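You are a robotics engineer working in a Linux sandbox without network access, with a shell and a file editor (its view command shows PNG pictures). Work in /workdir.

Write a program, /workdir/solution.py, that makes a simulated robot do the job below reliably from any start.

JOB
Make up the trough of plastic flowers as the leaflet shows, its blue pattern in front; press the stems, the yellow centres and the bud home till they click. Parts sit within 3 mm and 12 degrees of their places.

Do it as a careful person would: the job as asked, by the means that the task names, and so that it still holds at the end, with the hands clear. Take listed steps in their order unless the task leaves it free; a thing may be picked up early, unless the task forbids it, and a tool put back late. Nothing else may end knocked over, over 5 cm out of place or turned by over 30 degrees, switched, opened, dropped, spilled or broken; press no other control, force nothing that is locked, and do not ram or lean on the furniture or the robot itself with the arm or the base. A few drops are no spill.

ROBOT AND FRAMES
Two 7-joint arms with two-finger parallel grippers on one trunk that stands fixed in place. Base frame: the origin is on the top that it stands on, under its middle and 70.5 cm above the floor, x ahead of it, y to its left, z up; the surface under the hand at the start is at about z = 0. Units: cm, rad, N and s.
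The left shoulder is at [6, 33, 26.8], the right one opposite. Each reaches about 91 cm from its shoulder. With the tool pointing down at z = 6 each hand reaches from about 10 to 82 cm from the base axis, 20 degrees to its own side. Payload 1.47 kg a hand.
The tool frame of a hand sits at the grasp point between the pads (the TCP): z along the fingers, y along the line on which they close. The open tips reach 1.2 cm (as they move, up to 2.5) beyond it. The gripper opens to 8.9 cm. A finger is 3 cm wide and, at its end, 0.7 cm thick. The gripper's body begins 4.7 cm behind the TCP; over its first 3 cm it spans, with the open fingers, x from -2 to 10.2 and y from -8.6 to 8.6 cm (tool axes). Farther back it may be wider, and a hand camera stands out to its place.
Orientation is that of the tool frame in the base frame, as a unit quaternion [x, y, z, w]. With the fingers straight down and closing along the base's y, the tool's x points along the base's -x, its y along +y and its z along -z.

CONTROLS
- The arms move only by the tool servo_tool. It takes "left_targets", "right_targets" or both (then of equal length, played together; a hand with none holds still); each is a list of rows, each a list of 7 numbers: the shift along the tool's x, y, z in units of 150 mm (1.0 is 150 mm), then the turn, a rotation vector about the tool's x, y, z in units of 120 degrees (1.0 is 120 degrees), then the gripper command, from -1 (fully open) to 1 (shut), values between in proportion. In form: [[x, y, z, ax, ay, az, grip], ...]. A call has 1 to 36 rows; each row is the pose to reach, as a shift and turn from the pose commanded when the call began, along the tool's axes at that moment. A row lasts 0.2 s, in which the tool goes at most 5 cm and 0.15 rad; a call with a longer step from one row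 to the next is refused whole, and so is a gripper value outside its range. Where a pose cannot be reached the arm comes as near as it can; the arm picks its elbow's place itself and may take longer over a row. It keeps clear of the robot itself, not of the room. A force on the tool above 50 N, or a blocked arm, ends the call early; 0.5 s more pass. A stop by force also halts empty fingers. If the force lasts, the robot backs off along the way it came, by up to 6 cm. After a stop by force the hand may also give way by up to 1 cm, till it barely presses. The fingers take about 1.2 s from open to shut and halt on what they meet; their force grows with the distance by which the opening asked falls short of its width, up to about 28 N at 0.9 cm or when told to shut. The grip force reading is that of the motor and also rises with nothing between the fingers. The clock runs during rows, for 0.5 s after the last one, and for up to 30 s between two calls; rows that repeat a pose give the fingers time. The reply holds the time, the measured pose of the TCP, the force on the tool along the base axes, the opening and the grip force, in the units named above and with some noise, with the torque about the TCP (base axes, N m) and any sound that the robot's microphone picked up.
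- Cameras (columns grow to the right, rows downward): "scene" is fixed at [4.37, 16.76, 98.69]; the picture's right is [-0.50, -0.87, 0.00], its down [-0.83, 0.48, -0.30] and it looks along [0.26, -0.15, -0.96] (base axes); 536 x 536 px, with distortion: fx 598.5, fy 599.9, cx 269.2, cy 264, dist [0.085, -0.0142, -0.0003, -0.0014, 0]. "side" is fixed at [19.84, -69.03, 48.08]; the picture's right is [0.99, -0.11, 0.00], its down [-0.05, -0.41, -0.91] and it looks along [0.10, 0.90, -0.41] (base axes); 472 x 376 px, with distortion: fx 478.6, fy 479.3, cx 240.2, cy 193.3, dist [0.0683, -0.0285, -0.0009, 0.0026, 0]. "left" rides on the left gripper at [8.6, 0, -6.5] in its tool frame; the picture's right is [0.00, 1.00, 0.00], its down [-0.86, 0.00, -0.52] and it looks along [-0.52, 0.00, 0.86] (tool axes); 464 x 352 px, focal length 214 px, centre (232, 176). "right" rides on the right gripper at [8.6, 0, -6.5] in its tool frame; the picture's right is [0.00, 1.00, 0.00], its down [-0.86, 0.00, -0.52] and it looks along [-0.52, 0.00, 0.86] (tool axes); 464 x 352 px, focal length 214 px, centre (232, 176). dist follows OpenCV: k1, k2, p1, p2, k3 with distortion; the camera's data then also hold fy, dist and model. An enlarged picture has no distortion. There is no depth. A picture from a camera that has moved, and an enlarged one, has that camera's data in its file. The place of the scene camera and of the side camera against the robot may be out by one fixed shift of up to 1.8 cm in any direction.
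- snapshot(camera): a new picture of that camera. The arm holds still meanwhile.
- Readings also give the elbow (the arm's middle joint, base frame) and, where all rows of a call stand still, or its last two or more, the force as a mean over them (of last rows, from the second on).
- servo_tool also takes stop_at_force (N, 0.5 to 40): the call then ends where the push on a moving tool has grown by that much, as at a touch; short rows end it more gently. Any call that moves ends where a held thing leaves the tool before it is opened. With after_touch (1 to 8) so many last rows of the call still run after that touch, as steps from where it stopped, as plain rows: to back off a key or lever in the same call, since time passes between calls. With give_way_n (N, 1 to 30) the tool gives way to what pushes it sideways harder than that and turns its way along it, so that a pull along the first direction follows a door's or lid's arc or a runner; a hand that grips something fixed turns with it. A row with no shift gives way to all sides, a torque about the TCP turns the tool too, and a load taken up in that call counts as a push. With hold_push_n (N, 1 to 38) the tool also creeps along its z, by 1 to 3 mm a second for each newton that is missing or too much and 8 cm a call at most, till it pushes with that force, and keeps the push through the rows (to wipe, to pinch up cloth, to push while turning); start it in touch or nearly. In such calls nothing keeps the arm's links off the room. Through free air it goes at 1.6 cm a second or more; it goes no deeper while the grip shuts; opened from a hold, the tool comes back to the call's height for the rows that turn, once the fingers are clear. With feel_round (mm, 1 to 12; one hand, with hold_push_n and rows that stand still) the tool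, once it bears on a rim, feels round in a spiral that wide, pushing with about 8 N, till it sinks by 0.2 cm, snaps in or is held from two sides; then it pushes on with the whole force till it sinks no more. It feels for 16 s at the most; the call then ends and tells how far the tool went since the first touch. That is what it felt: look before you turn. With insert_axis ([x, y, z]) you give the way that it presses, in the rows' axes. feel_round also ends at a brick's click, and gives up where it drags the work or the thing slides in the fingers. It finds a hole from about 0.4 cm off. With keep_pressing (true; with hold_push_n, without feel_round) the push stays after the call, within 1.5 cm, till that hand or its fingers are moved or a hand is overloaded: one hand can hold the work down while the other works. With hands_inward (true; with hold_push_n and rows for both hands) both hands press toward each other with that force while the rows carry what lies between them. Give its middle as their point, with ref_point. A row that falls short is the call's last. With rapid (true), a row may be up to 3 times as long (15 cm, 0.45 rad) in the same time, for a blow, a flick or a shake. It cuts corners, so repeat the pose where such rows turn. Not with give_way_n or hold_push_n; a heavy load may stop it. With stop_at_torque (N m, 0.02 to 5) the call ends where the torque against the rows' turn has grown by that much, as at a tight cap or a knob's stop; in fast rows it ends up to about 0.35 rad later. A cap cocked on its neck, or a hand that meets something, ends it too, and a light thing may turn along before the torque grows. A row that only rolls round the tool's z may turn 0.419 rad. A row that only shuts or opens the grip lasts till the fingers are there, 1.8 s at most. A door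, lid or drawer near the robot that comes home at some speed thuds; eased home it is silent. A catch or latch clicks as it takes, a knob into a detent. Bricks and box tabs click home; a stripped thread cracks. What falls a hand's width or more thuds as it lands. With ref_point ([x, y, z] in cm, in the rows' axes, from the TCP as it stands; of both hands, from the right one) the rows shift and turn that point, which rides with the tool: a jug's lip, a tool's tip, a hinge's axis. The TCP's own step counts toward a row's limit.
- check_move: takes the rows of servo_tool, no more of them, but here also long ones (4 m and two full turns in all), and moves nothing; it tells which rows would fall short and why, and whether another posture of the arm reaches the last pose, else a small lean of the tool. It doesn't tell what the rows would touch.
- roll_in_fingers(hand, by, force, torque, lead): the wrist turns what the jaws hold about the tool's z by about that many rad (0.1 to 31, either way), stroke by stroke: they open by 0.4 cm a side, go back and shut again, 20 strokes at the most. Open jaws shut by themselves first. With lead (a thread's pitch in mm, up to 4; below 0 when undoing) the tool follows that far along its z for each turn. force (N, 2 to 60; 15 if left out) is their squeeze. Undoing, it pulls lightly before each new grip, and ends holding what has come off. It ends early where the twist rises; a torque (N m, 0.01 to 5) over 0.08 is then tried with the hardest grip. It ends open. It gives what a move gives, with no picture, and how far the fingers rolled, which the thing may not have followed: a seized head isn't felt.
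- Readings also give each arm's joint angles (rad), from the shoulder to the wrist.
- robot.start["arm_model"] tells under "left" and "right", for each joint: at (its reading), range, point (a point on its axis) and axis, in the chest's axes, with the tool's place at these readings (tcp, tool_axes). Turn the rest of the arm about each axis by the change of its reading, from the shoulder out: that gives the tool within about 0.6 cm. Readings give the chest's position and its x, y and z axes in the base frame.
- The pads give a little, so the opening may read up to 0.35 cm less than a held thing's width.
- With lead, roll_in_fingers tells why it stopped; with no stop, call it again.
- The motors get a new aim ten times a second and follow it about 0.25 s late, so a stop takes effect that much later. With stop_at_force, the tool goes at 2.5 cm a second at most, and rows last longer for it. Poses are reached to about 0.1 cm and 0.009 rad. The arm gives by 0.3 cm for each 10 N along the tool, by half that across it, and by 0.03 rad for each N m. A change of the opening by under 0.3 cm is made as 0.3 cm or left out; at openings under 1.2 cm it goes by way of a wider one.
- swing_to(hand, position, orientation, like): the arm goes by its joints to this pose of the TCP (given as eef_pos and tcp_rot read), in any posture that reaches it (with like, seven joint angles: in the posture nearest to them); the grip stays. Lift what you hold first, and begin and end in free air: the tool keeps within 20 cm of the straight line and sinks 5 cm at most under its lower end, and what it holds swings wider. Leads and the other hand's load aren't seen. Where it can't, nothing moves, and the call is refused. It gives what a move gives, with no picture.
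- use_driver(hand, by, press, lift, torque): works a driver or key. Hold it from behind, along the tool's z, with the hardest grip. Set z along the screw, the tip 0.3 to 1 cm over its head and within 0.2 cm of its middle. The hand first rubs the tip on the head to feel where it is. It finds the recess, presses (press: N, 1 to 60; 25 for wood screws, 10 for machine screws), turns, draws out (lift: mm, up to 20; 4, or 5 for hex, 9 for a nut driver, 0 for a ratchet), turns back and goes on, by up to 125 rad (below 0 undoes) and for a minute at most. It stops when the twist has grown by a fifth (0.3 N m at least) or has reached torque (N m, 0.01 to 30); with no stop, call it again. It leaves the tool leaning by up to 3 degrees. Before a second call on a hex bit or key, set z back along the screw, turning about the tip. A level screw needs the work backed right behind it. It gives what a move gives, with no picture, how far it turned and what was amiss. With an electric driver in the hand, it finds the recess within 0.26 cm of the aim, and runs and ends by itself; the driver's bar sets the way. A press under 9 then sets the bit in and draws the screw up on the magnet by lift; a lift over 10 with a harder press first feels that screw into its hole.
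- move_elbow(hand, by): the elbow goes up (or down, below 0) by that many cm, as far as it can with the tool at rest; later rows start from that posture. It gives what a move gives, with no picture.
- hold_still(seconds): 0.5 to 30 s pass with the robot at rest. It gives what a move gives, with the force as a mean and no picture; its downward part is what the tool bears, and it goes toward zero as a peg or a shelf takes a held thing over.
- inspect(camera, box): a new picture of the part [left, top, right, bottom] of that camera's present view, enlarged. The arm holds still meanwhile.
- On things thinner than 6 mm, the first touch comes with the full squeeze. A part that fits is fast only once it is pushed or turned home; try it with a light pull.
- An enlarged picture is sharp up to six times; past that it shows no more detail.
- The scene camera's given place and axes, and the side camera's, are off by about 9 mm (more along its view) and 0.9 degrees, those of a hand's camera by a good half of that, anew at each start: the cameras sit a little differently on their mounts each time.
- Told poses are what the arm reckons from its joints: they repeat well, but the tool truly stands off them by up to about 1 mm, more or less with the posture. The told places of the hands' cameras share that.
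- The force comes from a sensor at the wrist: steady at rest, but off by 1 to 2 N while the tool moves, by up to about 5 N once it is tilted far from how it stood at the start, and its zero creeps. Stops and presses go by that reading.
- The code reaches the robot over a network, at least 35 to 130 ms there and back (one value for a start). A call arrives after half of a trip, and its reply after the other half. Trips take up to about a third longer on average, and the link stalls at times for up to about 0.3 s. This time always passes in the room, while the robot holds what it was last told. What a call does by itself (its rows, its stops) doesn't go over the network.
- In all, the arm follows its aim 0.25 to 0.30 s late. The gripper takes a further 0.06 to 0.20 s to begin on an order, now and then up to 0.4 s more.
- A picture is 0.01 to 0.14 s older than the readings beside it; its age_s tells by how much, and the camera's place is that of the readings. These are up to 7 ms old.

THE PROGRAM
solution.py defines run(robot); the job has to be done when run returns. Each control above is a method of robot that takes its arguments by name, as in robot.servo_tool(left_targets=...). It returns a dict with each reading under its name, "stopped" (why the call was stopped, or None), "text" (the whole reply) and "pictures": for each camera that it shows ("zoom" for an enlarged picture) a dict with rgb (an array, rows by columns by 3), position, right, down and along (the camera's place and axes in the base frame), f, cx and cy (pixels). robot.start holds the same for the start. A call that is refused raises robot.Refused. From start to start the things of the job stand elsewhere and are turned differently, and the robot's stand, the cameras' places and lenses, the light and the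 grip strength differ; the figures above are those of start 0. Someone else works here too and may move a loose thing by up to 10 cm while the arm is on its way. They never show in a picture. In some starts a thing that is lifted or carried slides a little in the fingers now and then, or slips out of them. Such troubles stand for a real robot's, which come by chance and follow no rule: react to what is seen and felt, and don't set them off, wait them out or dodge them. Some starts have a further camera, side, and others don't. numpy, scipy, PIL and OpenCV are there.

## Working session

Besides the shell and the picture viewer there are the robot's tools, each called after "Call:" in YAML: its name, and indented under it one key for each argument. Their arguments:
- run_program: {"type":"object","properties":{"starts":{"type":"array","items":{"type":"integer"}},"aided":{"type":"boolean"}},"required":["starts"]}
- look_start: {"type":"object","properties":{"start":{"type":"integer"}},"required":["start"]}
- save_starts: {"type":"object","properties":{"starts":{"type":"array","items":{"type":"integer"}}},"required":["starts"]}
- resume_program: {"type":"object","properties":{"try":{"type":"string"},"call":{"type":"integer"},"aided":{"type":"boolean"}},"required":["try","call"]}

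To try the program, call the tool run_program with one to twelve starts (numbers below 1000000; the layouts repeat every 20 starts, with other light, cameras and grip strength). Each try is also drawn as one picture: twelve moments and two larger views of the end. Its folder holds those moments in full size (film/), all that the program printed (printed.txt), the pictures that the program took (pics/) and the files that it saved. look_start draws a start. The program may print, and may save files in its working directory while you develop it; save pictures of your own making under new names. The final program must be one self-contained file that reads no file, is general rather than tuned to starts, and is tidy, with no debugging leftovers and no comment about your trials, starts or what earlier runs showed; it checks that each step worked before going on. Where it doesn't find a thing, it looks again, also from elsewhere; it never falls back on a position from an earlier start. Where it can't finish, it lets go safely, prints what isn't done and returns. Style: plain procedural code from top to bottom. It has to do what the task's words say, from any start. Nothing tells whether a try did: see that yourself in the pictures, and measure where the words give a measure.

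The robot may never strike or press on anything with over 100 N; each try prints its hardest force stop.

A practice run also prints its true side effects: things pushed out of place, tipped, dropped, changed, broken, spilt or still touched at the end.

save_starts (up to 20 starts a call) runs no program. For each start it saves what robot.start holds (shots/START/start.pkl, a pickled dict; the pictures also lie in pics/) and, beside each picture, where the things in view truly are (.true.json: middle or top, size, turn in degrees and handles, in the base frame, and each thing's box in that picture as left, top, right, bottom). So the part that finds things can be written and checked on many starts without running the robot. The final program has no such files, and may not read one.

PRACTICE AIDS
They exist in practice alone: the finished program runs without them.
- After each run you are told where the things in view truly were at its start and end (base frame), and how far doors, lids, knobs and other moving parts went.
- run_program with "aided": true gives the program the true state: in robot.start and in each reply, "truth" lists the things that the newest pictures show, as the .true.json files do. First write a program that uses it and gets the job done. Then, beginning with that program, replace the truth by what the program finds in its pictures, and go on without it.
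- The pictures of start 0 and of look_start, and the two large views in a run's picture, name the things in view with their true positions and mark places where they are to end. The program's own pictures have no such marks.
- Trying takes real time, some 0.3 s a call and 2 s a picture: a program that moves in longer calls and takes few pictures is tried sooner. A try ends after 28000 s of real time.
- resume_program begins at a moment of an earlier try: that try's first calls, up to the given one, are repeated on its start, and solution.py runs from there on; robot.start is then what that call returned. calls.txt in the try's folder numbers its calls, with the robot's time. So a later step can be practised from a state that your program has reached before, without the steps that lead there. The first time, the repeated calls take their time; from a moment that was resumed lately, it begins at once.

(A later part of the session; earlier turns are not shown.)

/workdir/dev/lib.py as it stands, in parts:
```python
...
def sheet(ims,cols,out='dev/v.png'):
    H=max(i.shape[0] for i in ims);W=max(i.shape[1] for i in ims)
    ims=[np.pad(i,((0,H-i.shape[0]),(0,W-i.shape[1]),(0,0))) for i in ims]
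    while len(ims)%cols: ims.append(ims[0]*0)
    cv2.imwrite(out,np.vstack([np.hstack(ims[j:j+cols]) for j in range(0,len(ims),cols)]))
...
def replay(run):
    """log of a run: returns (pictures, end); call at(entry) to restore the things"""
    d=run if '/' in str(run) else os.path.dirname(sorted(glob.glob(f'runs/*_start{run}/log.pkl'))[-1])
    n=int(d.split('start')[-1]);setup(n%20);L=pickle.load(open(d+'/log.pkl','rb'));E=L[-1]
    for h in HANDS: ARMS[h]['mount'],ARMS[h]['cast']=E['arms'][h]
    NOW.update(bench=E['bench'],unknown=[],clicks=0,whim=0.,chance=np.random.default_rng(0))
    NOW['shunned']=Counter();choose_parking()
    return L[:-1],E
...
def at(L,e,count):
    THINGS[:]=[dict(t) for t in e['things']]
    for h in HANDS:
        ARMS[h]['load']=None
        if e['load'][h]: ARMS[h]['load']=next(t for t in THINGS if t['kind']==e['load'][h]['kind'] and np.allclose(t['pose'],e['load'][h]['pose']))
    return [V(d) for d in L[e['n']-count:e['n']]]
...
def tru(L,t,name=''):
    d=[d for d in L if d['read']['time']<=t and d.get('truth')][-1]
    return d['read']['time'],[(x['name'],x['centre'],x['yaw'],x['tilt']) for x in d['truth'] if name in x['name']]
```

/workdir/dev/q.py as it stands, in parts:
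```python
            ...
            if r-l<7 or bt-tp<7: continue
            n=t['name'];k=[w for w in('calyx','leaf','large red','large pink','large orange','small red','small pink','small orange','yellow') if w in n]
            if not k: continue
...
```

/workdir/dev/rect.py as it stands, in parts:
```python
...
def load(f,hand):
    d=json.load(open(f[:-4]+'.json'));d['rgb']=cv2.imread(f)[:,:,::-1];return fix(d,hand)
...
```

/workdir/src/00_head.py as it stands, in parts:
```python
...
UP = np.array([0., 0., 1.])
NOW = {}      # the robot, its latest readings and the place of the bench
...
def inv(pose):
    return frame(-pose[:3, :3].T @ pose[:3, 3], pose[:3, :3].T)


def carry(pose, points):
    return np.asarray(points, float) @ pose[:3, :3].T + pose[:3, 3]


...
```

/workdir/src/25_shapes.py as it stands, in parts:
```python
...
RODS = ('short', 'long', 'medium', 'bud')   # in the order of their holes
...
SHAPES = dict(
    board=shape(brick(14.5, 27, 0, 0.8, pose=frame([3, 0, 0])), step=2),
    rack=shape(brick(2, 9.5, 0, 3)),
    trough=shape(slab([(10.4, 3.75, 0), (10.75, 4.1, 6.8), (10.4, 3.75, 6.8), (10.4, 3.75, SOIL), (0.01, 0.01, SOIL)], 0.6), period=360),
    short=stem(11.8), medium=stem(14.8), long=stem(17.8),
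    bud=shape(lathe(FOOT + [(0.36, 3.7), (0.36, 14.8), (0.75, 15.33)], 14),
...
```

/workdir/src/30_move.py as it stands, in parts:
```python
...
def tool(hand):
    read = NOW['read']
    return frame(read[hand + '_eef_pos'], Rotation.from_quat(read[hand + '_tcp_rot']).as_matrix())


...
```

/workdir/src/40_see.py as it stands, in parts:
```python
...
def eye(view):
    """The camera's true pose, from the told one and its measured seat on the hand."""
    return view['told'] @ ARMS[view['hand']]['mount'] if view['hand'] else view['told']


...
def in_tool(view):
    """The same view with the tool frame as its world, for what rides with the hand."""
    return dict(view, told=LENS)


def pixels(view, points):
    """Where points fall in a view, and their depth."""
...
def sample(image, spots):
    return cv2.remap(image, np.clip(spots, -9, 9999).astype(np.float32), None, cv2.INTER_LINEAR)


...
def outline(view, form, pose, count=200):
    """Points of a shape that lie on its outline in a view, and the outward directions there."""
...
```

```bash
cd /workdir; cat > dev/q2.py <<'E'
exec(open('dev/lib.py').read())
rows=[]
for f in sorted(glob.glob('runs/03[0-3]_start*/log.pkl')):
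    try: E=pickle.load(open(f,'rb'))[-1]
    except Exception: continue
    if 'views' not in E: continue
    for k,c in enumerate(E['calls']):
        r=c[2]
        if c[0]!='servo_tool': continue
        h='left' if 'left_targets' in c[1] else 'right';NOW['read']=r;P=tool(h)
        vs=[v for v in E['views'] if v['time']<=r['time']]
        if not vs: continue
        for t in vs[-1]['things']:
            if t['kind'] in RODS[:3] and 'hole' in t:
                top=carry(inv(P),carry(t['pose'],SHAPES[t['kind']]['height']*UP))
                if top[2]<-3.2 and abs(top[1])<1 and -9<top[0]<7:
                    rows.append((round(top[0],2),round(top[2],2),round(top[1],2),round(np.degrees(np.arctan2(P[2,0],-P[2,2]))),bool(r['stopped']),r[h+'_finger_gap'],r[h+'_contact_force'][2],f[5:16],round(r['time'])))
for r in sorted(rows):
    if r[4]: print(*r)
print('free, deepest per x')
import collections
D=collections.defaultdict(list)
for r in rows:
    if not r[4]: D[round(r[0]*2)/2].append((r[1],r[3]))
print([(float(k),*map(float,min(v))) for k,v in sorted(D.items())])
E
python dev/q2.py
```

```text
-7.74 -3.25 -0.47 0 True 5.44 1.3 033_start76 1396
-7.66 -3.21 -0.41 0 True 5.44 0.9 033_start76 1388
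-7.61 -3.21 -0.53 0 True 5.44 1.0 033_start76 1424
-7.59 -3.21 -0.52 0 True 5.48 0.9 033_start76 1361
-7.57 -5.29 -0.09 0 True 5.58 0.8 030_start70 1591
-7.52 -5.48 0.12 1 True 5.6 1.7 030_start61 1474
-7.52 -3.21 -0.55 0 True 5.48 1.5 033_start76 1352
-7.47 -3.29 -0.64 0 True 5.44 0.4 033_start76 1370
-7.31 -3.22 -0.37 0 True 5.44 1.3 033_start76 1374
-7.3 -3.26 -0.49 0 True 5.44 1.1 033_start76 1419
-7.29 -3.22 -0.48 0 True 5.48 1.0 033_start76 1357
-7.2 -3.2 -0.47 0 True 5.44 0.8 033_start76 1392
-3.72 -6.26 0.0 -30 True 1.6 2.4 030_start61 1078
-3.57 -6.1 -0.1 -29 True 1.61 1.4 030_start62 1100
-2.28 -3.53 0.0 -30 True 1.61 0.1 030_start64 1689
-1.69 -4.27 -0.03 -15 True 1.92 2.3 030_start71 789
-1.68 -4.42 0.04 -15 True 2.01 1.6 030_start65 726
2.68 -3.95 0.05 30 True 1.6 0.1 033_start72 797
2.74 -4.5 -0.08 30 True 2.24 0.1 033_start72 970
2.78 -4.57 0.05 15 True 2.28 1.6 030_start63 1107
2.83 -4.59 -0.07 15 True 2.23 0.4 030_start66 962
2.83 -4.54 0.1 30 True 2.24 0.8 033_start72 1412
2.84 -4.64 0.01 15 True 2.29 1.2 033_start73 947
2.84 -4.59 0.04 15 True 2.97 1.1 033_start72 1215
2.85 -4.59 -0.03 15 True 2.25 0.7 030_start68 1110
2.85 -4.58 0.04 30 True 2.24 0.9 033_start72 1702
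2.86 -4.58 -0.05 14 True 2.23 -0.2 030_start66 967
2.86 -4.58 0.01 14 True 2.25 0.9 030_start68 1105
2.88 -4.61 -0.19 30 True 2.22 0.2 033_start74 1927
2.88 -4.58 -0.02 15 True 2.28 1.0 030_start64 1846
2.89 -4.61 0.02 16 True 2.24 0.8 033_start73 943
2.89 -4.54 0.02 15 True 2.91 0.3 033_start72 1113
2.9 -4.56 0.07 15 True 2.28 0.8 030_start64 1842
2.91 -4.56 0.01 15 True 2.28 1.6 030_start63 1112
2.94 -4.58 0.06 30 True 2.18 0.5 033_start74 2266
2.96 -4.56 0.04 30 True 2.18 -0.4 033_start74 2175
2.97 -4.65 0.11 15 True 2.97 -0.5 033_start72 1556
2.97 -4.53 -0.07 29 True 1.6 0.4 033_start75 840
2.99 -4.63 0.05 30 True 2.22 -0.7 033_start74 1769
2.99 -4.56 0.02 30 True 1.6 0.0 033_start75 844
2.99 -4.51 -0.04 30 True 1.6 1.4 033_start89 1061
3.05 -4.74 0.1 30 True 2.18 -3.0 033_start74 1627
3.61 -3.91 0.1 30 True 2.2 -0.5 033_start77 669
3.7 -4.15 0.05 30 True 2.2 -0.3 033_start77 665
3.86 -6.03 -0.01 30 True 1.6 -1.2 033_start89 1068
4.6 -7.22 -0.09 30 True 1.59 -0.3 030_start60 1012
4.76 -7.59 -0.05 30 True 1.6 -0.5 030_start69 1252
4.79 -7.59 0.0 30 True 1.6 3.3 033_start76 1066
4.81 -7.61 0.01 30 True 1.6 0.5 033_start77 819
4.84 -7.48 -0.16 31 True 1.6 1.7 033_start75 996
4.86 -7.55 -0.06 30 True 1.59 2.0 030_start60 1009
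4.88 -7.51 0.07 31 True 1.6 -0.5 030_start71 984
4.89 -7.63 -0.05 30 True 1.6 0.4 030_start67 984
4.9 -7.58 0.09 30 True 1.6 3.2 033_start76 1070
4.9 -7.52 0.04 30 True 1.6 -0.2 030_start71 980
4.91 -7.6 0.04 31 True 1.6 1.7 033_start87 1483
4.93 -7.61 0.02 30 True 1.6 -0.1 030_start67 988
4.96 -7.7 0.08 30 True 1.6 0.4 033_start87 1480
4.96 -7.56 -0.0 31 True 1.6 -1.0 033_start75 1000
4.97 -7.56 -0.06 30 True 1.6 0.5 033_start77 815
4.98 -7.61 0.01 30 True 1.6 -1.4 030_start69 1248
free, deepest per x
[(-9.0, -12.24, 27.0), (-8.5, -21.93, 15.0), (-8.0, -15.0, 15.0), (-7.5, -5.74, 0.0), (-7.0, -5.68, 3.0), (-6.5, -6.98, -30.0), (-6.0, -6.22, -30.0), (-5.0, -6.35, -35.0), (-4.0, -6.51, -30.0), (-3.5, -6.26, -30.0), (-3.0, -4.78, -30.0), (-2.5, -4.55, -15.0), (-2.0, -4.45, -15.0), (-1.5, -4.46, -15.0), (-0.5, -4.41, -6.0), (0.0, -4.37, -1.0), (2.5, -4.58, 15.0), (3.0, -4.72, 30.0), (3.5, -5.46, 30.0), (4.0, -6.44, 30.0), (4.5, -7.29, 30.0), (5.0, -7.61, 31.0), (5.5, -4.29, 45.0), (6.5, -5.8, 45.0)]
```

```bash
cd /workdir; awk '$1>=840 && $1<=985' runs/033_start74/notes.txt | cut -c1-170 | head -30; cat dev/ov.py; python dev/ov.py 74 900 1180 5 0.7; cat > dev/q1.py <<'E'
exec(open('dev/lib.py').read())
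L,E=replay('runs/033_start74')
for t in (920,950,983,1004,1118,1134,1178): print(tru(L,t,'lea'))
E
python dev/q1.py
```

```text
845 thread (0, 0) left 6.94 entry 10.74 lean 30 yaw 150 off [-0.07 -0.01] [ 0.3 -1.  -0.8]
856 thread (1, 0) left -0.01 entry 10.74 lean 30 yaw 150 off [ 0.01 -0.03] [ 0.  -0.8 -0.6]
869 examine-leaf s0.99 [30.53  5.43  9.22] d [ 0.07 -0.05 -0.21] r [-0.  0. -0.] T0
869 SEAT leaf 2 [ 0.09 -0.02 -0.21] T0 spin -0 False
931 examine-leaf s0.65 [16.69 35.03  1.01] d [-0.18  0.   -0.02] r [-1. -0. -0.] T76
943 GRIP leaf green right c59 lean -14 yaw 10 w7.21 gap 6.44 F4.3 [ 0.1 -0.6  0.2] off [ 0.04  0.   -0.03] stage
947 grasp-leaf s0.99 w0.99 [1.2  0.01 1.47] d [0.05 0.01 0.19] r [-0. -0.  0.] gap 6.4
965 down [35.9  31.21  0.79] lean -15 yaw 300 [-0.3 -0.8 -0.1]
983 examine-leaf s0.95 [35.63 31.75  1.79] d [-0.27  0.54  0.13] r [-66. -38.   1.] T76
import sys,glob,cv2,numpy as np,re
# ov.py folder t0 t1 [cols] [scale] [regex]
d=sys.argv[1];d=d if '/' in d else sorted(glob.glob(f'/workdir/runs/*_start{d}'))[-1]
t0,t1=float(sys.argv[2]),float(sys.argv[3]);cols=int(sys.argv[4]) if len(sys.argv)>4 else 3;sc=float(sys.argv[5]) if len(sys.argv)>5 else 1;rx=sys.argv[6] if len(sys.argv)>6 else ''
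ims=[cv2.resize(cv2.imread(f),None,fx=sc,fy=sc,interpolation=cv2.INTER_AREA if sc<1 else cv2.INTER_CUBIC) for f in sorted(glob.glob(d+'/n_*.jpg')) if t0<=float(f.split('/n_')[1][:6])<=t1 and re.search(rx,f.split('/')[-1])]
H=max(i.shape[0] for i in ims);W=max(i.shape[1] for i in ims)
ims=[np.pad(i,((0,H-i.shape[0]),(0,W-i.shape[1]),(0,0))) for i in ims]
while len(ims)%cols: ims.append(ims[0]*0)
cv2.imwrite('/workdir/dev/v.png',np.vstack([np.hstack(ims[j:j+cols]) for j in range(0,len(ims),cols)]))
(868.0, [('leaf pair', [16.8, 35.0, 1.0], -80.0, 76), ('leaf pair', [30.5, 5.4, 9.4], -30.0, 0), ('leaf pair', [30.5, 20.5, 9.4], 150.0, 0)])
(947.2, [('leaf pair', [17.7, 35.1, 4.3], -80.0, 76), ('leaf pair', [30.5, 5.4, 9.4], -30.0, 0), ('leaf pair', [30.5, 20.5, 9.4], 150.0, 0)])
(981.9, [('leaf pair', [35.7, 31.8, 1.8], -149.0, 76), ('leaf pair', [30.5, 5.4, 9.4], -30.0, 0), ('leaf pair', [30.5, 20.5, 9.4], 150.0, 0)])
(1003.1, [('leaf pair', [35.7, 31.8, 1.8], -149.0, 76), ('leaf pair', [30.5, 5.4, 9.4], -30.0, 0), ('leaf pair', [30.5, 20.5, 9.4], 150.0, 0)])
(1116.8, [('leaf pair', [30.0, -3.3, 1.7], -112.0, 0), ('leaf pair', [30.5, 5.4, 9.4], -30.0, 0), ('leaf pair', [30.5, 20.5, 9.4], 150.0, 0)])
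(1116.8, [('leaf pair', [30.0, -3.3, 1.7], -112.0, 0), ('leaf pair', [30.5, 5.4, 9.4], -30.0, 0), ('leaf pair', [30.5, 20.5, 9.4], 150.0, 0)])
(1176.7, [('leaf pair', [30.5, 13.0, 9.4], 13.0, 0), ('leaf pair', [30.5, 5.4, 9.4], -30.0, 0), ('leaf pair', [30.5, 20.5, 9.4], 150.0, 0)])
```

View /workdir/dev/v.png

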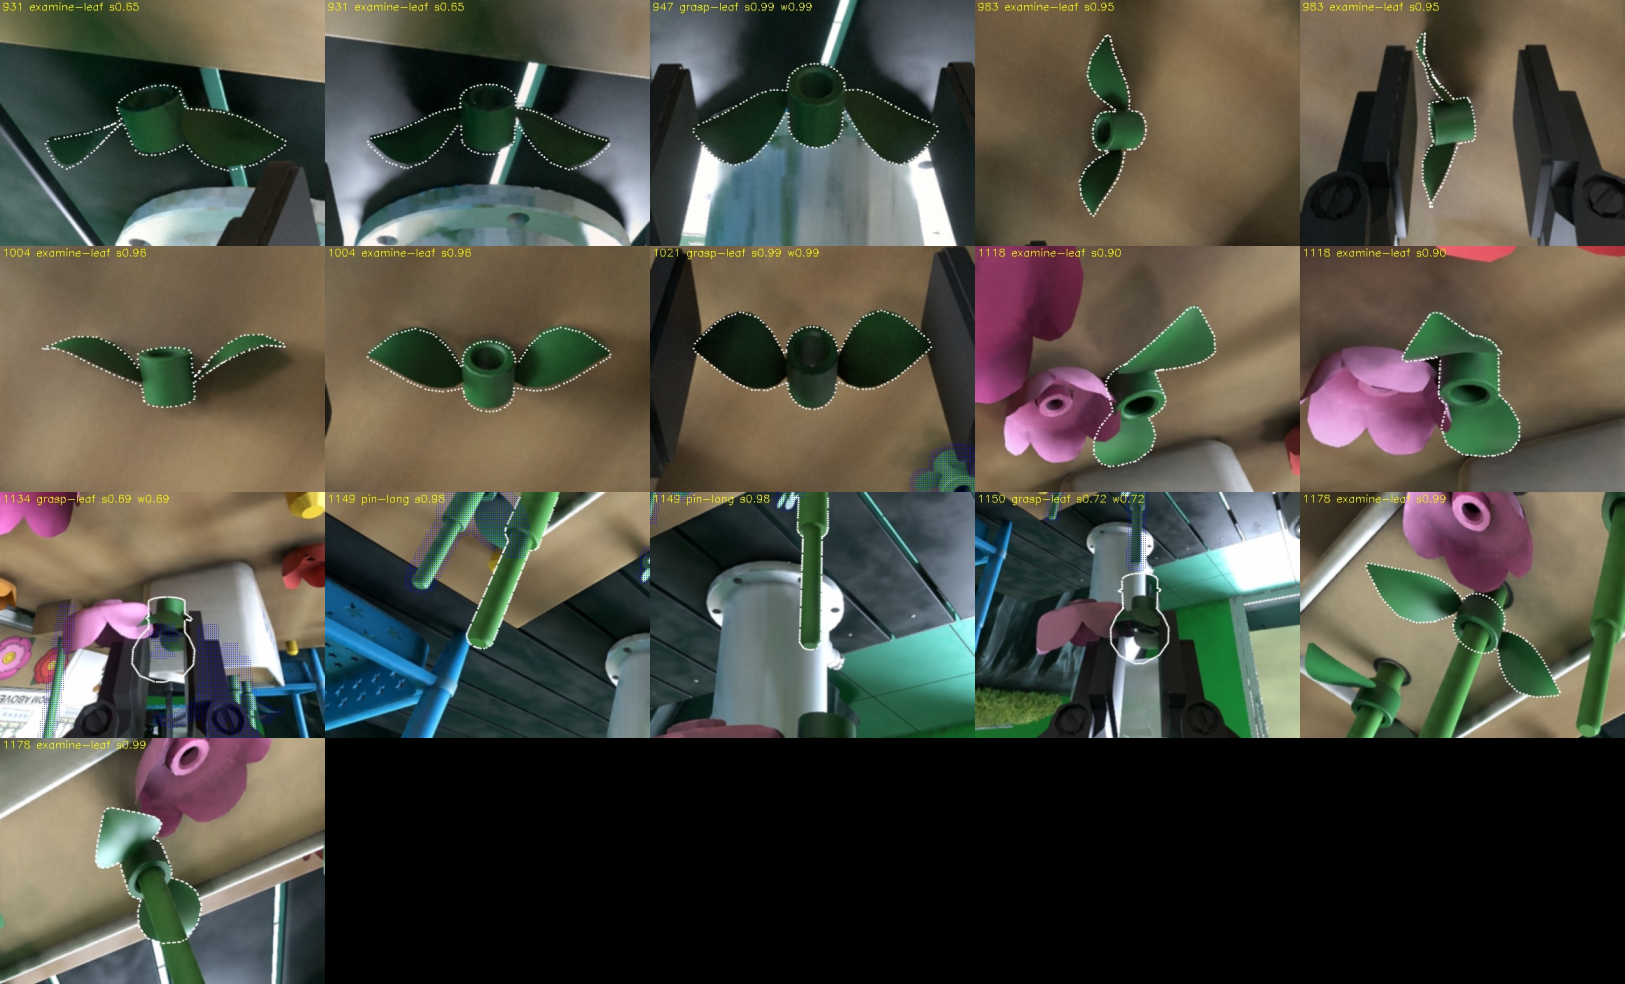

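```bash
cd /workdir; awk '$1>=430 && $1<=1000' runs/033_start78/notes.txt | cut -c1-150 | head -70; python dev/ov.py 78 470 680 6 0.6 grasp; cat > dev/q1.py <<'E'
exec(open('dev/lib.py').read())
L,E=replay('runs/033_start74');last=None
for d in L:
    x=[(x['centre']) for x in d.get('truth') or [] if 'small pink' in x['name']]
    if x and x!=last: print(d['read']['time'],x);last=x
L,E=replay('runs/033_start78')
for d in L:
    if 470<d['read']['time']<830 and d.get('truth'):
        NOW['read']=d['read'];h=d['hand']
        for x in d['truth']:
            if 'medium' in x['name']: print(round(d['read']['time']),'mid in tool',carry(inv(tool(h)),x['centre']),x['centre'],x['tilt'],d['read'][h+'_finger_gap'])
E
python dev/q1.py
```

```text
434 examine-short s1.00 [43.98 25.51  6.58] d [ 0.06 -0.1  -0.09] r [-0.  1. -8.] T0
442 GRIP short green left c4 lean 0 yaw 307 w0.82 gap 0.84 F27.9 [-0.1 -0.4  0.2] off [-0.01 -0.02  0.04] seat
447 grasp-short s0.96 w0.96 [-0.03  0.01  8.05] d [-0.04 -0.02  0.03] r [ 0. -0. -4.] gap 0.84
472 holes-trough s0.77 [30.53 23.04  4.14] d [ 0.14 -0.04 -0.06] r [0. 0. 0.] 
473 grasp-short s0.96 w0.96 [-0.08  0.03  8.12] d [-0.06  0.02  0.07] r [-0. -0.  0.] gap 0.84
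476 ring [0.02 0.04 0.  ]
476 grasp-short s0.96 w0.96 [-0.09  0.04  8.13] d [-0.    0.02  0.02] r [-0.  0.  1.] gap 0.84
481 grasp-short s0.96 w0.96 [-0.08  0.01  8.1 ] d [ 0.01 -0.03 -0.04] r [ 0.  0. -1.] gap 0.84
486 thread (0, 0) left 2.35 entry 2.50 lean 0 yaw 101 off [-0.02  0.03] [-0.2 -0.2  0.4]
491 ring [-0.02 -0.02  0.  ]
491 grasp-short s0.96 w0.96 [-0.11  0.02  8.15] d [-0.04  0.01  0.05] r [-0. -0. -1.] gap 0.84
495 grasp-short s1.00 w1.00 [-0.08  0.02  8.11] d [ 0.03 -0.   -0.04] r [ 0.  0. -0.] gap 0.84
503 thread (0, 0) left -0.03 entry 2.50 lean 0 yaw 99 off [ 0.01 -0.07] [ 0.2 -0.8 -0.2]
514 touch 0.1 [-0.4 -0.2  0.8]
517 ['heard: snap']
517 push 3 True [-0.9  0.  12.2] [ 0.08 -0.03 -0.17]
533 examine-medium s1.00 [44.   30.54  8.06] d [ 0.08 -0.02 -0.1 ] r [-0. -0.  1.] T0
541 GRIP medium green left c1 lean 0 yaw 1 w0.82 gap 0.84 F28.2 [-0.1 -0.3  0.2] off [ 0.01 -0.01  0.01] seat
546 grasp-medium s0.91 w0.91 [-0.27 -0.01 11.05] d [-0.25 -0.01  0.07] r [ 0. -1.  0.] gap 0.84
546 grasp-medium s1.00 w1.00 [ 0.1   0.02 10.65] d [ 0.12  0.02 -0.34] r [-0. -0. -3.] gap 0.84
562 holes-trough s1.39 [30.42 23.02  4.06] d [-0.11 -0.04 -0.14] r [ 0.  0. -0.] 
563 grasp-medium s0.97 w0.97 [-0.14 -0.   11.09] d [0.13 0.   0.04] r [-0.  1. -0.] gap 0.84
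566 ring [-0.   -0.04  0.  ]
566 grasp-medium s1.00 w1.00 [-0.16 -0.03 11.09] d [-0.02 -0.03 -0.01] r [ 0. -0. -0.] gap 0.84
571 grasp-medium s0.88 w0.88 [-0.22  0.02 11.16] d [-0.06  0.05  0.08] r [-0. -0. -0.] gap 0.84
576 thread (0, 0) left 2.19 entry 2.50 lean 1 yaw 269 off [ 0.05 -0.03] [-0.3 -0.3  0.3]
581 ring [ 0.02 -0.02  0.  ]
581 grasp-medium s1.00 w1.00 [-0.2   0.03 11.18] d [0.01 0.02 0.02] r [-0.  0. -1.] gap 0.84
586 grasp-medium s0.91 w0.91 [-0.39  0.03 11.29] d [-0.19  0.    0.11] r [ 0. -1.  0.] gap 0.84
592 thread (0, 0) left 2.05 entry 2.50 lean 2 yaw 269 off [0.04 0.01] [-0.5 -0.3  0.4]
596 ring [-0.04  0.02  0.  ]
596 grasp-medium s0.82 w0.82 [-0.41  0.03 11.33] d [-0.01 -0.    0.04] r [ 0. -0. -1.] gap 0.84
601 grasp-medium s0.85 w0.85 [-0.5   0.02 11.39] d [-0.09 -0.01  0.06] r [ 0. -1. -0.] gap 0.84
607 thread (1, 0) left 1.95 entry 2.50 lean 3 yaw 269 off [-0.01 -0.08] [-0.4 -0.2  0.2]
612 ring [ 0.04 -0.02  0.  ]
612 grasp-medium s0.79 w0.79 [-0.57  0.03 11.45] d [-0.07  0.01  0.05] r [-0. -0.  0.] gap 0.84
616 grasp-medium s0.84 w0.84 [-0.6   0.03 11.49] d [-0.03 -0.    0.04] r [ 0. -0. -0.] gap 0.84
623 thread (-1, 0) left 1.86 entry 2.50 lean 3 yaw 268 off [-0.02  0.01] [-0.3 -0.4  0.4]
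627 ring [-0.02  0.02  0.  ]
627 grasp-medium s0.81 w0.81 [-0.64  0.02 11.52] d [-0.03 -0.01  0.04] r [ 0. -0. -0.] gap 0.84
632 grasp-medium s0.84 w0.84 [-0.67  0.02 11.56] d [-0.04 -0.    0.03] r [ 0. -0. -0.] gap 0.84
639 thread (0, 1) left 1.76 entry 2.50 lean 4 yaw 267 off [-0.07 -0.02] [ 0.2 -0.2  0.3]
644 ring [0.02 0.   0.  ]
644 grasp-medium s0.79 w0.79 [-0.71  0.04 11.57] d [-0.04  0.02  0.01] r [-0. -0. -1.] gap 0.84
648 grasp-medium s0.84 w0.84 [-0.72  0.04 11.57] d [-0.01  0.    0.01] r [-0. -0.  1.] gap 0.84
656 thread (0, -1) left 1.74 entry 2.50 lean 4 yaw 268 off [ 0.07 -0.03] [-0.1 -0.6  0. ]
657 TROUBLE the medium does not go on
669 holes-trough s1.19 [30.42 23.03  4.08] d [-0.02  0.05 -0.12] r [0. 0. 0.] 
670 grasp-medium s0.82 w0.82 [-0.76  0.04 11.56] d [-0.04  0.   -0.01] r [-0. -0. -0.] gap 0.84
674 ring [ 0.   -0.08  0.  ]
674 grasp-medium s0.79 w0.79 [-0.8   0.03 11.58] d [-0.05 -0.02  0.02] r [ 0. -0. -0.] gap 0.84
678 grasp-medium s0.81 w0.81 [-0.83  0.02 11.61] d [-0.02 -0.    0.02] r [-0. -0.  1.] gap 0.84
686 thread (0, 0) left 1.70 entry 2.50 lean 4 yaw 268 off [-0.01 -0.02] [-0.7 -0.5  0.5]
690 ring [0.   0.04 0.  ]
690 grasp-medium s0.83 w0.83 [-0.86  0.05 11.63] d [-0.04  0.03  0.02] r [-0. -0. -0.] gap 0.84
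695 grasp-medium s0.82 w0.82 [-0.79  0.03 11.65] d [ 0.07 -0.02  0.02] r [0. 0. 0.] gap 0.84
703 thread (0, 0) left 1.66 entry 2.50 lean 4 yaw 268 off [-0.01 -0.01] [-0.4 -0.6  0.2]
707 ring [-0.    0.02  0.  ]
707 grasp-medium s0.82 w0.82 [-0.93  0.04 11.66] d [-0.13  0.01  0.01] r [ 0. -1. -1.] gap 0.84
712 grasp-medium s0.85 w0.85 [-0.86  0.06 11.67] d [0.06 0.02 0.01] r [-0.  0. -0.] gap 0.84
719 thread (1, 0) left 1.61 entry 2.50 lean 5 yaw 267 off [-0.08  0.01] [-0.2 -0.1  0.3]
724 ring [ 0.   -0.02  0.  ]
724 grasp-medium s0.81 w0.81 [-0.97  0.04 11.66] d [-0.11 -0.02 -0.01] r [ 0. -1.  0.] gap 0.84
729 grasp-medium s0.82 w0.82 [-0.87  0.05 11.64] d [ 0.1   0.   -0.02] r [-0.  1. -0.] gap 0.84
736 thread (-1, 0) left 1.66 entry 2.50 lean 5 yaw 267 off [ 0.06 -0.06] [-0.5 -0.6  0.4]
741 ring [-0.02 -0.02  0.  ]
741 grasp-medium s0.82 w0.82 [-0.96  0.04 11.65] d [-0.09 -0.01  0.01] r [ 0. -0.  0.] gap 0.84
745 grasp-medium s0.84 w0.84 [-0.89  0.05 11.68] d [0.07 0.02 0.03] r [-0.  0.  0.] gap 0.84
753 thread (0, 1) left 1.59 entry 2.50 lean 5 yaw 267 off [-0.    0.03] [-0.5 -0.5  0.1]
758 ring [ 0.02 -0.    0.  ]
35.5 [[38.1, -2.1, 1.8]]
248.1 [[31.3, -3.4, 1.8]]
1114.3 [[32.6, -3.9, 1.8]]
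1134.1 [[32.2, -4.1, 6.3]]
1145.3 [[25.4, 11.6, 25.4]]
1147.8 [[31.8, 14.8, 25.4]]
1149.8 [[31.8, 14.7, 25.4]]
1173.2 [[32.7, 10.9, 8.1]]
1408.1 [[32.7, 10.8, 24.0]]
1426.7 [[36.6, -2.1, 1.8]]
```

View /workdir/dev/v.png

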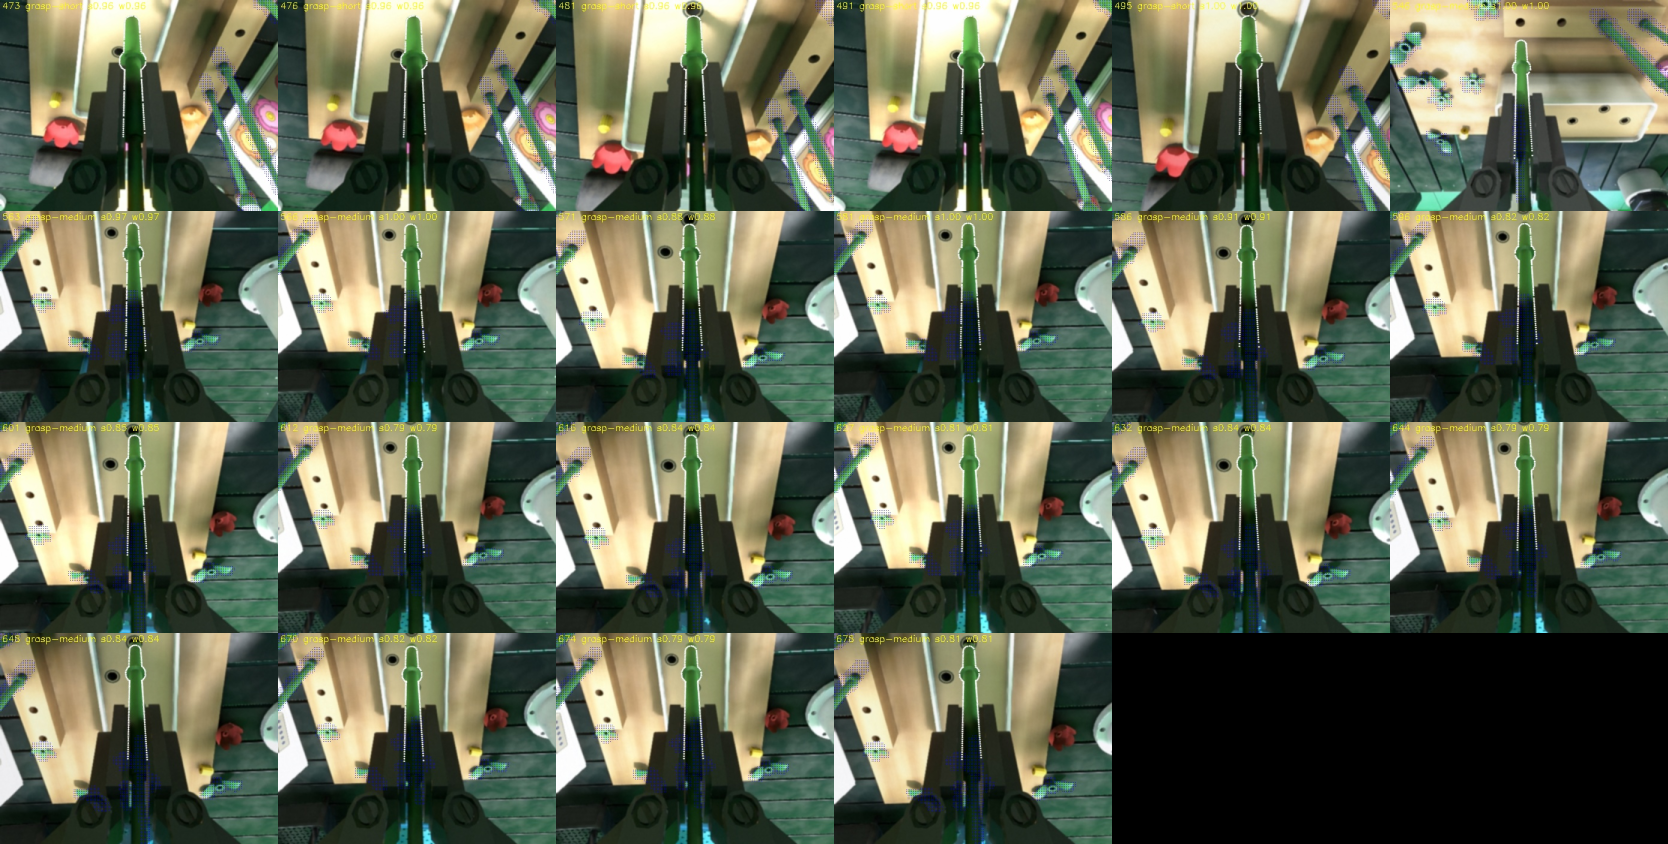

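```bash
cd /workdir; cat src/55_find.py
```

```text
# ---------------------------------------------------------------- finding the parts

TOPS = dict(rack=(2, 9.5, 3), trough=(10.75, 4.1, SOIL))


def ground(points, inset=0.25):
    """Height of the table, the board, the rack or the soil under each point."""
    tops = on_bench([BOARD]) + [(thing['pose'], TOPS[thing['kind']]) for thing in all_but() if thing['kind'] in TOPS]
    height = np.zeros(points.shape[:-1])
    for pose, (x, y, z) in tops:
        height = np.maximum(height, (abs(carry(inv(pose), points)[..., :2]) < [x - inset, y - inset]).all(-1) * (pose[2, 3] + z))
    return height


def resting(kind, pose):
    cloud = carry(pose, SHAPES[kind]['cloud'])
    return shifted(pose, (ground(cloud) - cloud[:, 2]).max() * UP)


def middle_of(thing):
    return carry(thing['pose'], SHAPES[thing['kind']]['middle'])


def attitudes(kind, upright):
    """Ways in which a part may lie, as rotations."""
    period = SHAPES[kind]['period']
    slopes = [90] if kind in RODS else [0] if upright else [0, 18, 36, 54, 72, 90, 108, 126, 144, 162, 180]
    step = 4 if kind in RODS else 20
    angles = [(turn, slope, spin - turn * (period != ROUND)) for slope in slopes
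              for turn in np.linspace(0, 360, max(1, round(360 / step * np.sin(np.radians(slope)))), endpoint=False)
              for spin in np.linspace(0, period, round(period / 15), endpoint=False)]
    return Rotation.from_euler('ZYZ', angles, degrees=True).as_matrix()


def likely_poses(kind, colour, place, views, others, axes, count):
    """Of these attitudes, resting near the place, the few whose silhouettes best cover the colour."""
    form, cell = SHAPES[kind], 0.2
    reach = 0.7 * form['radius'] + 0.3
    shifts = level_grid((0, 0), (reach, reach), max(cell, reach / 14), 0).reshape(-1, 3)
    clouds = np.einsum('hij,nj->hni', axes, form['cloud'] - form['middle']) + [*place[:2], 0]
    heights = (ground(clouds[:, ::3], 0.6) - clouds[:, ::3, 2]).max(1)
    clouds[..., 2] += heights[:, None]
    middle = np.r_[place[:2], np.median(heights)]
    inner, outer = int((form['radius'] + 0.8) / cell), int(1.45 * reach / cell) + 1
    score = np.zeros((len(axes), len(shifts)), np.float32)
    for view in views:
        lens = eye(view)[:3, 3]
        sight, span = unit(middle - lens), np.linalg.norm(middle - lens)
        across = unit(np.cross(sight, eye(view)[:3, 0]))
        plane = np.array([across, np.cross(sight, across)])
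        grid = middle + level_grid((0, 0), [(inner + outer) * cell] * 2, cell, 0)[..., :2] @ plane
        windows = np.lib.stride_tricks.sliding_window_view(votes(view, colour, grid, others), [2 * inner + 1] * 2)
        windows = windows[tuple(np.round(shifts @ plane.T / cell).astype(int).T + outer)].reshape(len(shifts), -1)
        cells = (clouds - lens) @ plane.T * (span / cell / ((clouds - lens) @ sight))[..., None]
        cells = np.clip(np.round(cells).astype(int) + inner, 1, 2 * inner - 1)
        masks = np.zeros((len(axes), 2 * inner + 1, 2 * inner + 1), np.uint8)
        masks[np.arange(len(axes))[:, None], cells[..., 0], cells[..., 1]] = 1
        masks = cv2.morphologyEx(masks.reshape(-1, 2 * inner + 1), cv2.MORPH_CLOSE, np.ones((2, 2)), anchor=(0, 0))
        score += masks.reshape(len(axes), -1).astype(np.float32) @ windows.T.astype(np.float32)
    chosen = []
    for k in np.argsort(-score.max(1)):
        if all(axes[k, :, 2] @ axes[j, :, 2] < 0.87 for j in chosen):
            chosen.append(k)
        if len(chosen) == count:
            break
    return [frame(np.r_[place[:2], heights[k]] + shifts[score[k].argmax()], axes[k]) @ frame(-form['middle']) for k in chosen]


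def settled(kind, colour, pose, views, others):
    """Fit a loose part, and keep it to what it rests on; returns its pose and how well it fits."""
    form = SHAPES[kind]
    pose, share = fit(form, colour, pose, views, others, doubt=(0.5, 0.5, 0.5, 15, 15, 15), reaches=(0.5, 0.4, 0.3, 0.2, 0.12))
    middle = carry(pose, form['middle'])
    if form['period'] == ROUND:
        pose = frame(middle) @ turned('z', np.degrees(np.arctan2(pose[1, 2], pose[0, 2]))) @ turned('y', tilt(pose)) @ frame(-form['middle'])
    flat = frame(middle) @ turned('z', heading(pose)) @ frame(-form['middle'])
    if tilt(pose) < 9 and abs(resting(kind, flat)[2, 3] - flat[2, 3]) < 0.4:
        level, found = fit(form, colour, resting(kind, flat), views, others, doubt=(0.5, 0.5, 0.02, 0.5, 0.5, 15), reaches=(0.3, 0.2, 0.12))
        if found > share - 0.08:
            return level, found + 0.04
    hover = pose[2, 3] - resting(kind, pose)[2, 3]
    return shifted(pose, -hover * UP * (abs(hover) < 0.25)), share - 0.25 * np.clip(abs(hover) - 0.25, 0, 1)


def without(views, colour, *ignored):
    """The views made blind to known things of this colour, and the points of all that may hide a part."""
    things = all_but(*ignored) + [ARMS[hand]['load'] for hand in HANDS if ARMS[hand]['load'] is not None]
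    things = [thing for thing in things if not any(thing is other for other in ignored)]
    return [blind_to(view, [thing for thing in things if thing['colour'] == colour]) for view in views], points_of(things)


def identify(kinds, colour, place, views, others):
    """Which of these kinds lies near the place, how, and how well that fits."""
    near = level_grid(place[:2], (2, 2), 0.5, place[2])
    seen = [in_sight(view, near, others).mean() * (view['f'] / pixels(view, place)[1]) ** 0.3 for view in views]
    views = [views[k] for k in np.argsort(seen)[::-1][:4] if seen[k] > 0.5 * max(seen)]
    others = others[np.linalg.norm(others[:, :2] - place[:2], axis=1) < 6 + others[:, 2]]
    best = (None, None, 0.)
    for upright in (True, False):
        for kind in kinds:
            if upright and kind in RODS + ('centre',):
                continue
            for guess in likely_poses(kind, colour, place, views[:3], others, attitudes(kind, upright), 5):
                best = max(best, (kind, *settled(kind, colour, guess, views, others)), key=lambda result: result[2])
        if best[2] > 0.85 and tilt(best[1]) < 2:
            break
    return best


def missing():
    wanted = [(kind, colour) for kind, colour, _ in LEAFLET]
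    for thing in THINGS:
        if (thing['kind'], thing['colour']) in wanted:
            wanted.remove((thing['kind'], thing['colour']))
    return wanted


def find_parts(views):
    """Search the views for the parts whose places are not known, and add them to the things."""
    grid = level_grid(NOW['bench'][:2, 3], (26, 38), 0.25, 0)
    grid[..., 2] = ground(grid) + 0.9
    free = np.min([np.linalg.norm(grid[..., :2] - ARMS[hand]['shoulder'][:2], axis=2) for hand in HANDS], axis=0) > 7
    for colour in COLOURS:
        if not any(own == colour for _, own in missing()):
            continue
        blind, others = without(views, colour)
        ballots = np.array([votes(view, colour, grid, others, on_bench(FURNITURE)) for view in blind])
        vivid = [np.linalg.norm(chroma(sample(view['smooth'], pixels(view, grid)[0])), axis=2) for view in blind]
        share = (np.maximum(ballots, 0) * np.clip(1.5 * np.array(vivid), 0, 1)).sum(0) / (abs(ballots).sum(0) + 0.5)
        share = ndimage.gaussian_filter(share * free, 2)
        for _ in range(24):
            kinds = sorted({kind for kind, own in missing() if own == colour})
            if not kinds or share.max() < 0.2:
                break
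            place = peak = grid.reshape(-1, 3)[share.argmax()]
            for _ in range(4):
                weights = share ** 2 * (np.linalg.norm(grid[..., :2] - place[:2], axis=2) < 2.5)
                place = np.tensordot(weights, grid, 2) / weights.sum()
            kind, pose, found = identify(kinds, colour, place, blind, others)
            spent = np.array([place, peak])
            if found > 0.55:
                THINGS.append(dict(kind=kind, colour=colour, pose=pose, share=found))
                spent = np.vstack([spent, points_of(THINGS[-1:])[:-1]])
                blind, others = without(views, colour)
            share[cKDTree(spent[:, :2]).query(grid[..., :2], distance_upper_bound=1.3)[0] < 1.3] = 0


def find_rods(views):
    """Search for missing stems, and the bud, where they stand upright; tell them by their outlines and heights."""
    kinds = [kind for kind, _ in missing() if kind in RODS]
    blind, others = without(views, 'green')
    grid = level_grid(carry(NOW['bench'], [3, 0, 0])[:2], (16, 28), 0.2, 0)
    score = ndimage.gaussian_filter(sum(votes(view, 'green', grid + z * UP, others) for view in blind for z in range(5, 13)), 1)
    heights, fits, scores = np.arange(8, 20, 0.25), [], []
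    while kinds and len(fits) < len(kinds) + 4 and score.max() > 8:
        place = grid.reshape(-1, 3)[score.argmax()] + BOARD_TOP * UP
        score[np.linalg.norm(grid - place, axis=2) < 3] = 0
        green = sum(votes(view, 'green', place + heights[None, :, None] * UP, others)[0] for view in blind)
        fits.append([fit(SHAPES[kind], 'green', frame(place), blind, others, doubt=(0.3, 0.3, 0.03, 0.5, 0.5, 0.01), reaches=(0.4, 0.3, 0.2))
                     for kind in kinds])
        scores.append([share + green[heights < (14.2 if kind == 'bud' else SHAPES[kind]['height'])].sum() / 300
                       for kind, (_, share) in zip(kinds, fits[-1])])
    for slot, k in zip(*linear_sum_assignment(np.reshape(scores, (len(fits), len(kinds))), maximize=True)):
        if fits[slot][k][1] > 0.3:
            THINGS.append(dict(kind=kinds[k], colour='green', pose=fits[slot][k][0]))


def place_rack():
    """The rack lies along the row in which the stems and the bud stand at the start."""
    places = np.array([thing['pose'][:3, 3] for thing in THINGS if thing['kind'] in RODS])
    if len(places) < len(RODS):
        raise Trouble('the stems were not all found in their rack')
    along = np.linalg.svd(places - places.mean(0))[2][0]
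    THINGS.append(dict(kind='rack', colour='wood', pose=frame([*places.mean(0)[:2], BOARD_TOP]) @ turned('z', np.degrees(np.arctan2(-along[0], along[1])))))
```

```bash
cd /workdir; cat > dev/q1.py <<'E'
exec(open('dev/lib.py').read())
L,E=replay('runs/033_start78')
for d in L:
    if 540<d['read']['time']<830 and d.get('truth'):
        NOW['read']=d['read'];h=d['hand']
        for x in d['truth']:
            if 'stem' in x['name'] and np.linalg.norm(carry(inv(tool(h)),x['centre']))<6: print(round(d['read']['time']),x['name'][:6],carry(inv(tool(h)),x['centre']).round(2),x['tilt'],end=' | ')
E
python dev/q1.py; echo; cat runs/033_start79/notes.txt | cut -c1-250| head; cat runs/033_start81/notes.txt | cut -c1-200 | head; awk '$1>=800 && $1<=1500' runs/033_start78/notes.txt | cut -c1-150 | grep -v "^.* grasp\|ring" | head -20
```

```text
4 TROUBLE there is no free way for the left arm
4 TROUBLE there is no free way for the left arm
4 TROUBLE there is no free way for the left arm
4 TROUBLE there is no free way for the left arm
4 TROUBLE there is no free way for the left arm
4 END swings None
98 TROUBLE the holes of the trough were not found
156 TROUBLE the holes of the trough were not found
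234 TROUBLE the holes of the trough were not found
354 TROUBLE the holes of the trough were not found
482 TROUBLE the holes of the trough were not found
482 END swings 36
805 thread (0, 0) left 4.70 entry 2.50 lean -3 yaw 347 off [-0.01  0.01] [-0.3 -0.2  0.5]
808 TROUBLE the medium has turned in the fingers
905 trough [30.48 23.02  0.8 ] -90.00000000000001 33.705284118652344 [30.56 22.99  0.8 ]
905 found [('centre', 'yellow', array([19.9 , 41.17,  1.7 ]), 100)] []
905 TROUBLE the medium cannot be brought to its place in this hold
1015 trough [30.48 23.02  0.8 ] -90.00000000000001 29.76016616821289 [30.56 22.99  0.8 ]
1015 found [] []
1015 TROUBLE the medium cannot be brought to its place in this hold
1120 trough [30.48 23.02  0.8 ] -90.00000000000001 34.01226043701172 [30.56 22.99  0.8 ]
1120 found [] []
1120 TROUBLE the medium cannot be brought to its place in this hold
1231 trough [30.48 23.02  0.8 ] -90.00000000000001 33.465606689453125 [30.56 22.99  0.8 ]
1231 found [] []
1231 TROUBLE the medium cannot be brought to its place in this hold
1337 trough [30.48 23.02  0.8 ] -90.00000000000001 32.815528869628906 [30.56 22.99  0.8 ]
1337 found [] []
1337 TROUBLE the medium cannot be brought to its place in this hold
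1447 trough [30.48 23.02  0.8 ] -90.00000000000001 33.6892204284668 [30.56 22.99  0.8 ]
1447 found [] []
1447 TROUBLE the medium cannot be brought to its place in this hold
```

```bash
cd /workdir; cat > dev/q3.py <<'E'
exec(open('dev/lib.py').read())
n,t0,t1=sys.argv[1],float(sys.argv[2]),float(sys.argv[3])
L,E=replay(n);ims=[];ref=None
for e in [e for e in E['views'] if e['tag'].startswith('grasp') and t0<e['time']<t1][:int(sys.argv[4])]:
    v=at(L,e,1)[0];h=v['hand'];kind=e['load'][h]['kind']
    if ref is None: ref=e['load'][h]['taken']
    # strip in the plane facing the camera through the reference stem
    zs,ys=np.meshgrid(np.arange(-3,7,0.0125),np.arange(-1.2,1.2,0.0125),indexing='ij')
    P=carry(ref,zs[...,None]*UP)+ys[...,None]*np.array([0,1,0])
    vt=in_tool(v);im=np.clip(sample(v['smooth'],pixels(vt,P)[0]),0,255)[:,:,::-1].astype(np.uint8).copy()
    pts=carry(e['pose'],outline(vt,SHAPES[kind],e['pose'],300)[0]);lens=eye(vt)[:3,3]
    o,ax=ref[:3,3],ref[:3,2];nrm=np.cross(ax,[0,1,0]);q=lens+(pts-lens)*(((o-lens)@nrm)/((pts-lens)@nrm))[:,None]-o
    for a,b in zip((q[:,1]+1.2)/.0125,(q@ax+3)/.0125): cv2.circle(im,(int(a),int(b)),1,(0,0,255),-1)
    for y in range(0,800,80): im[y,:12]=(0,255,255)
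    cv2.putText(im,f"{e['time']:.0f} {e['pose'][0,3]:.2f} {e['pose'][2,3]:.2f}",(3,14),0,0.5,(0,255,255),1);ims.append(im)
sheet(ims,10)
E
python dev/q3.py runs/033_start78 540 660 20
```

```text
(no output)
```

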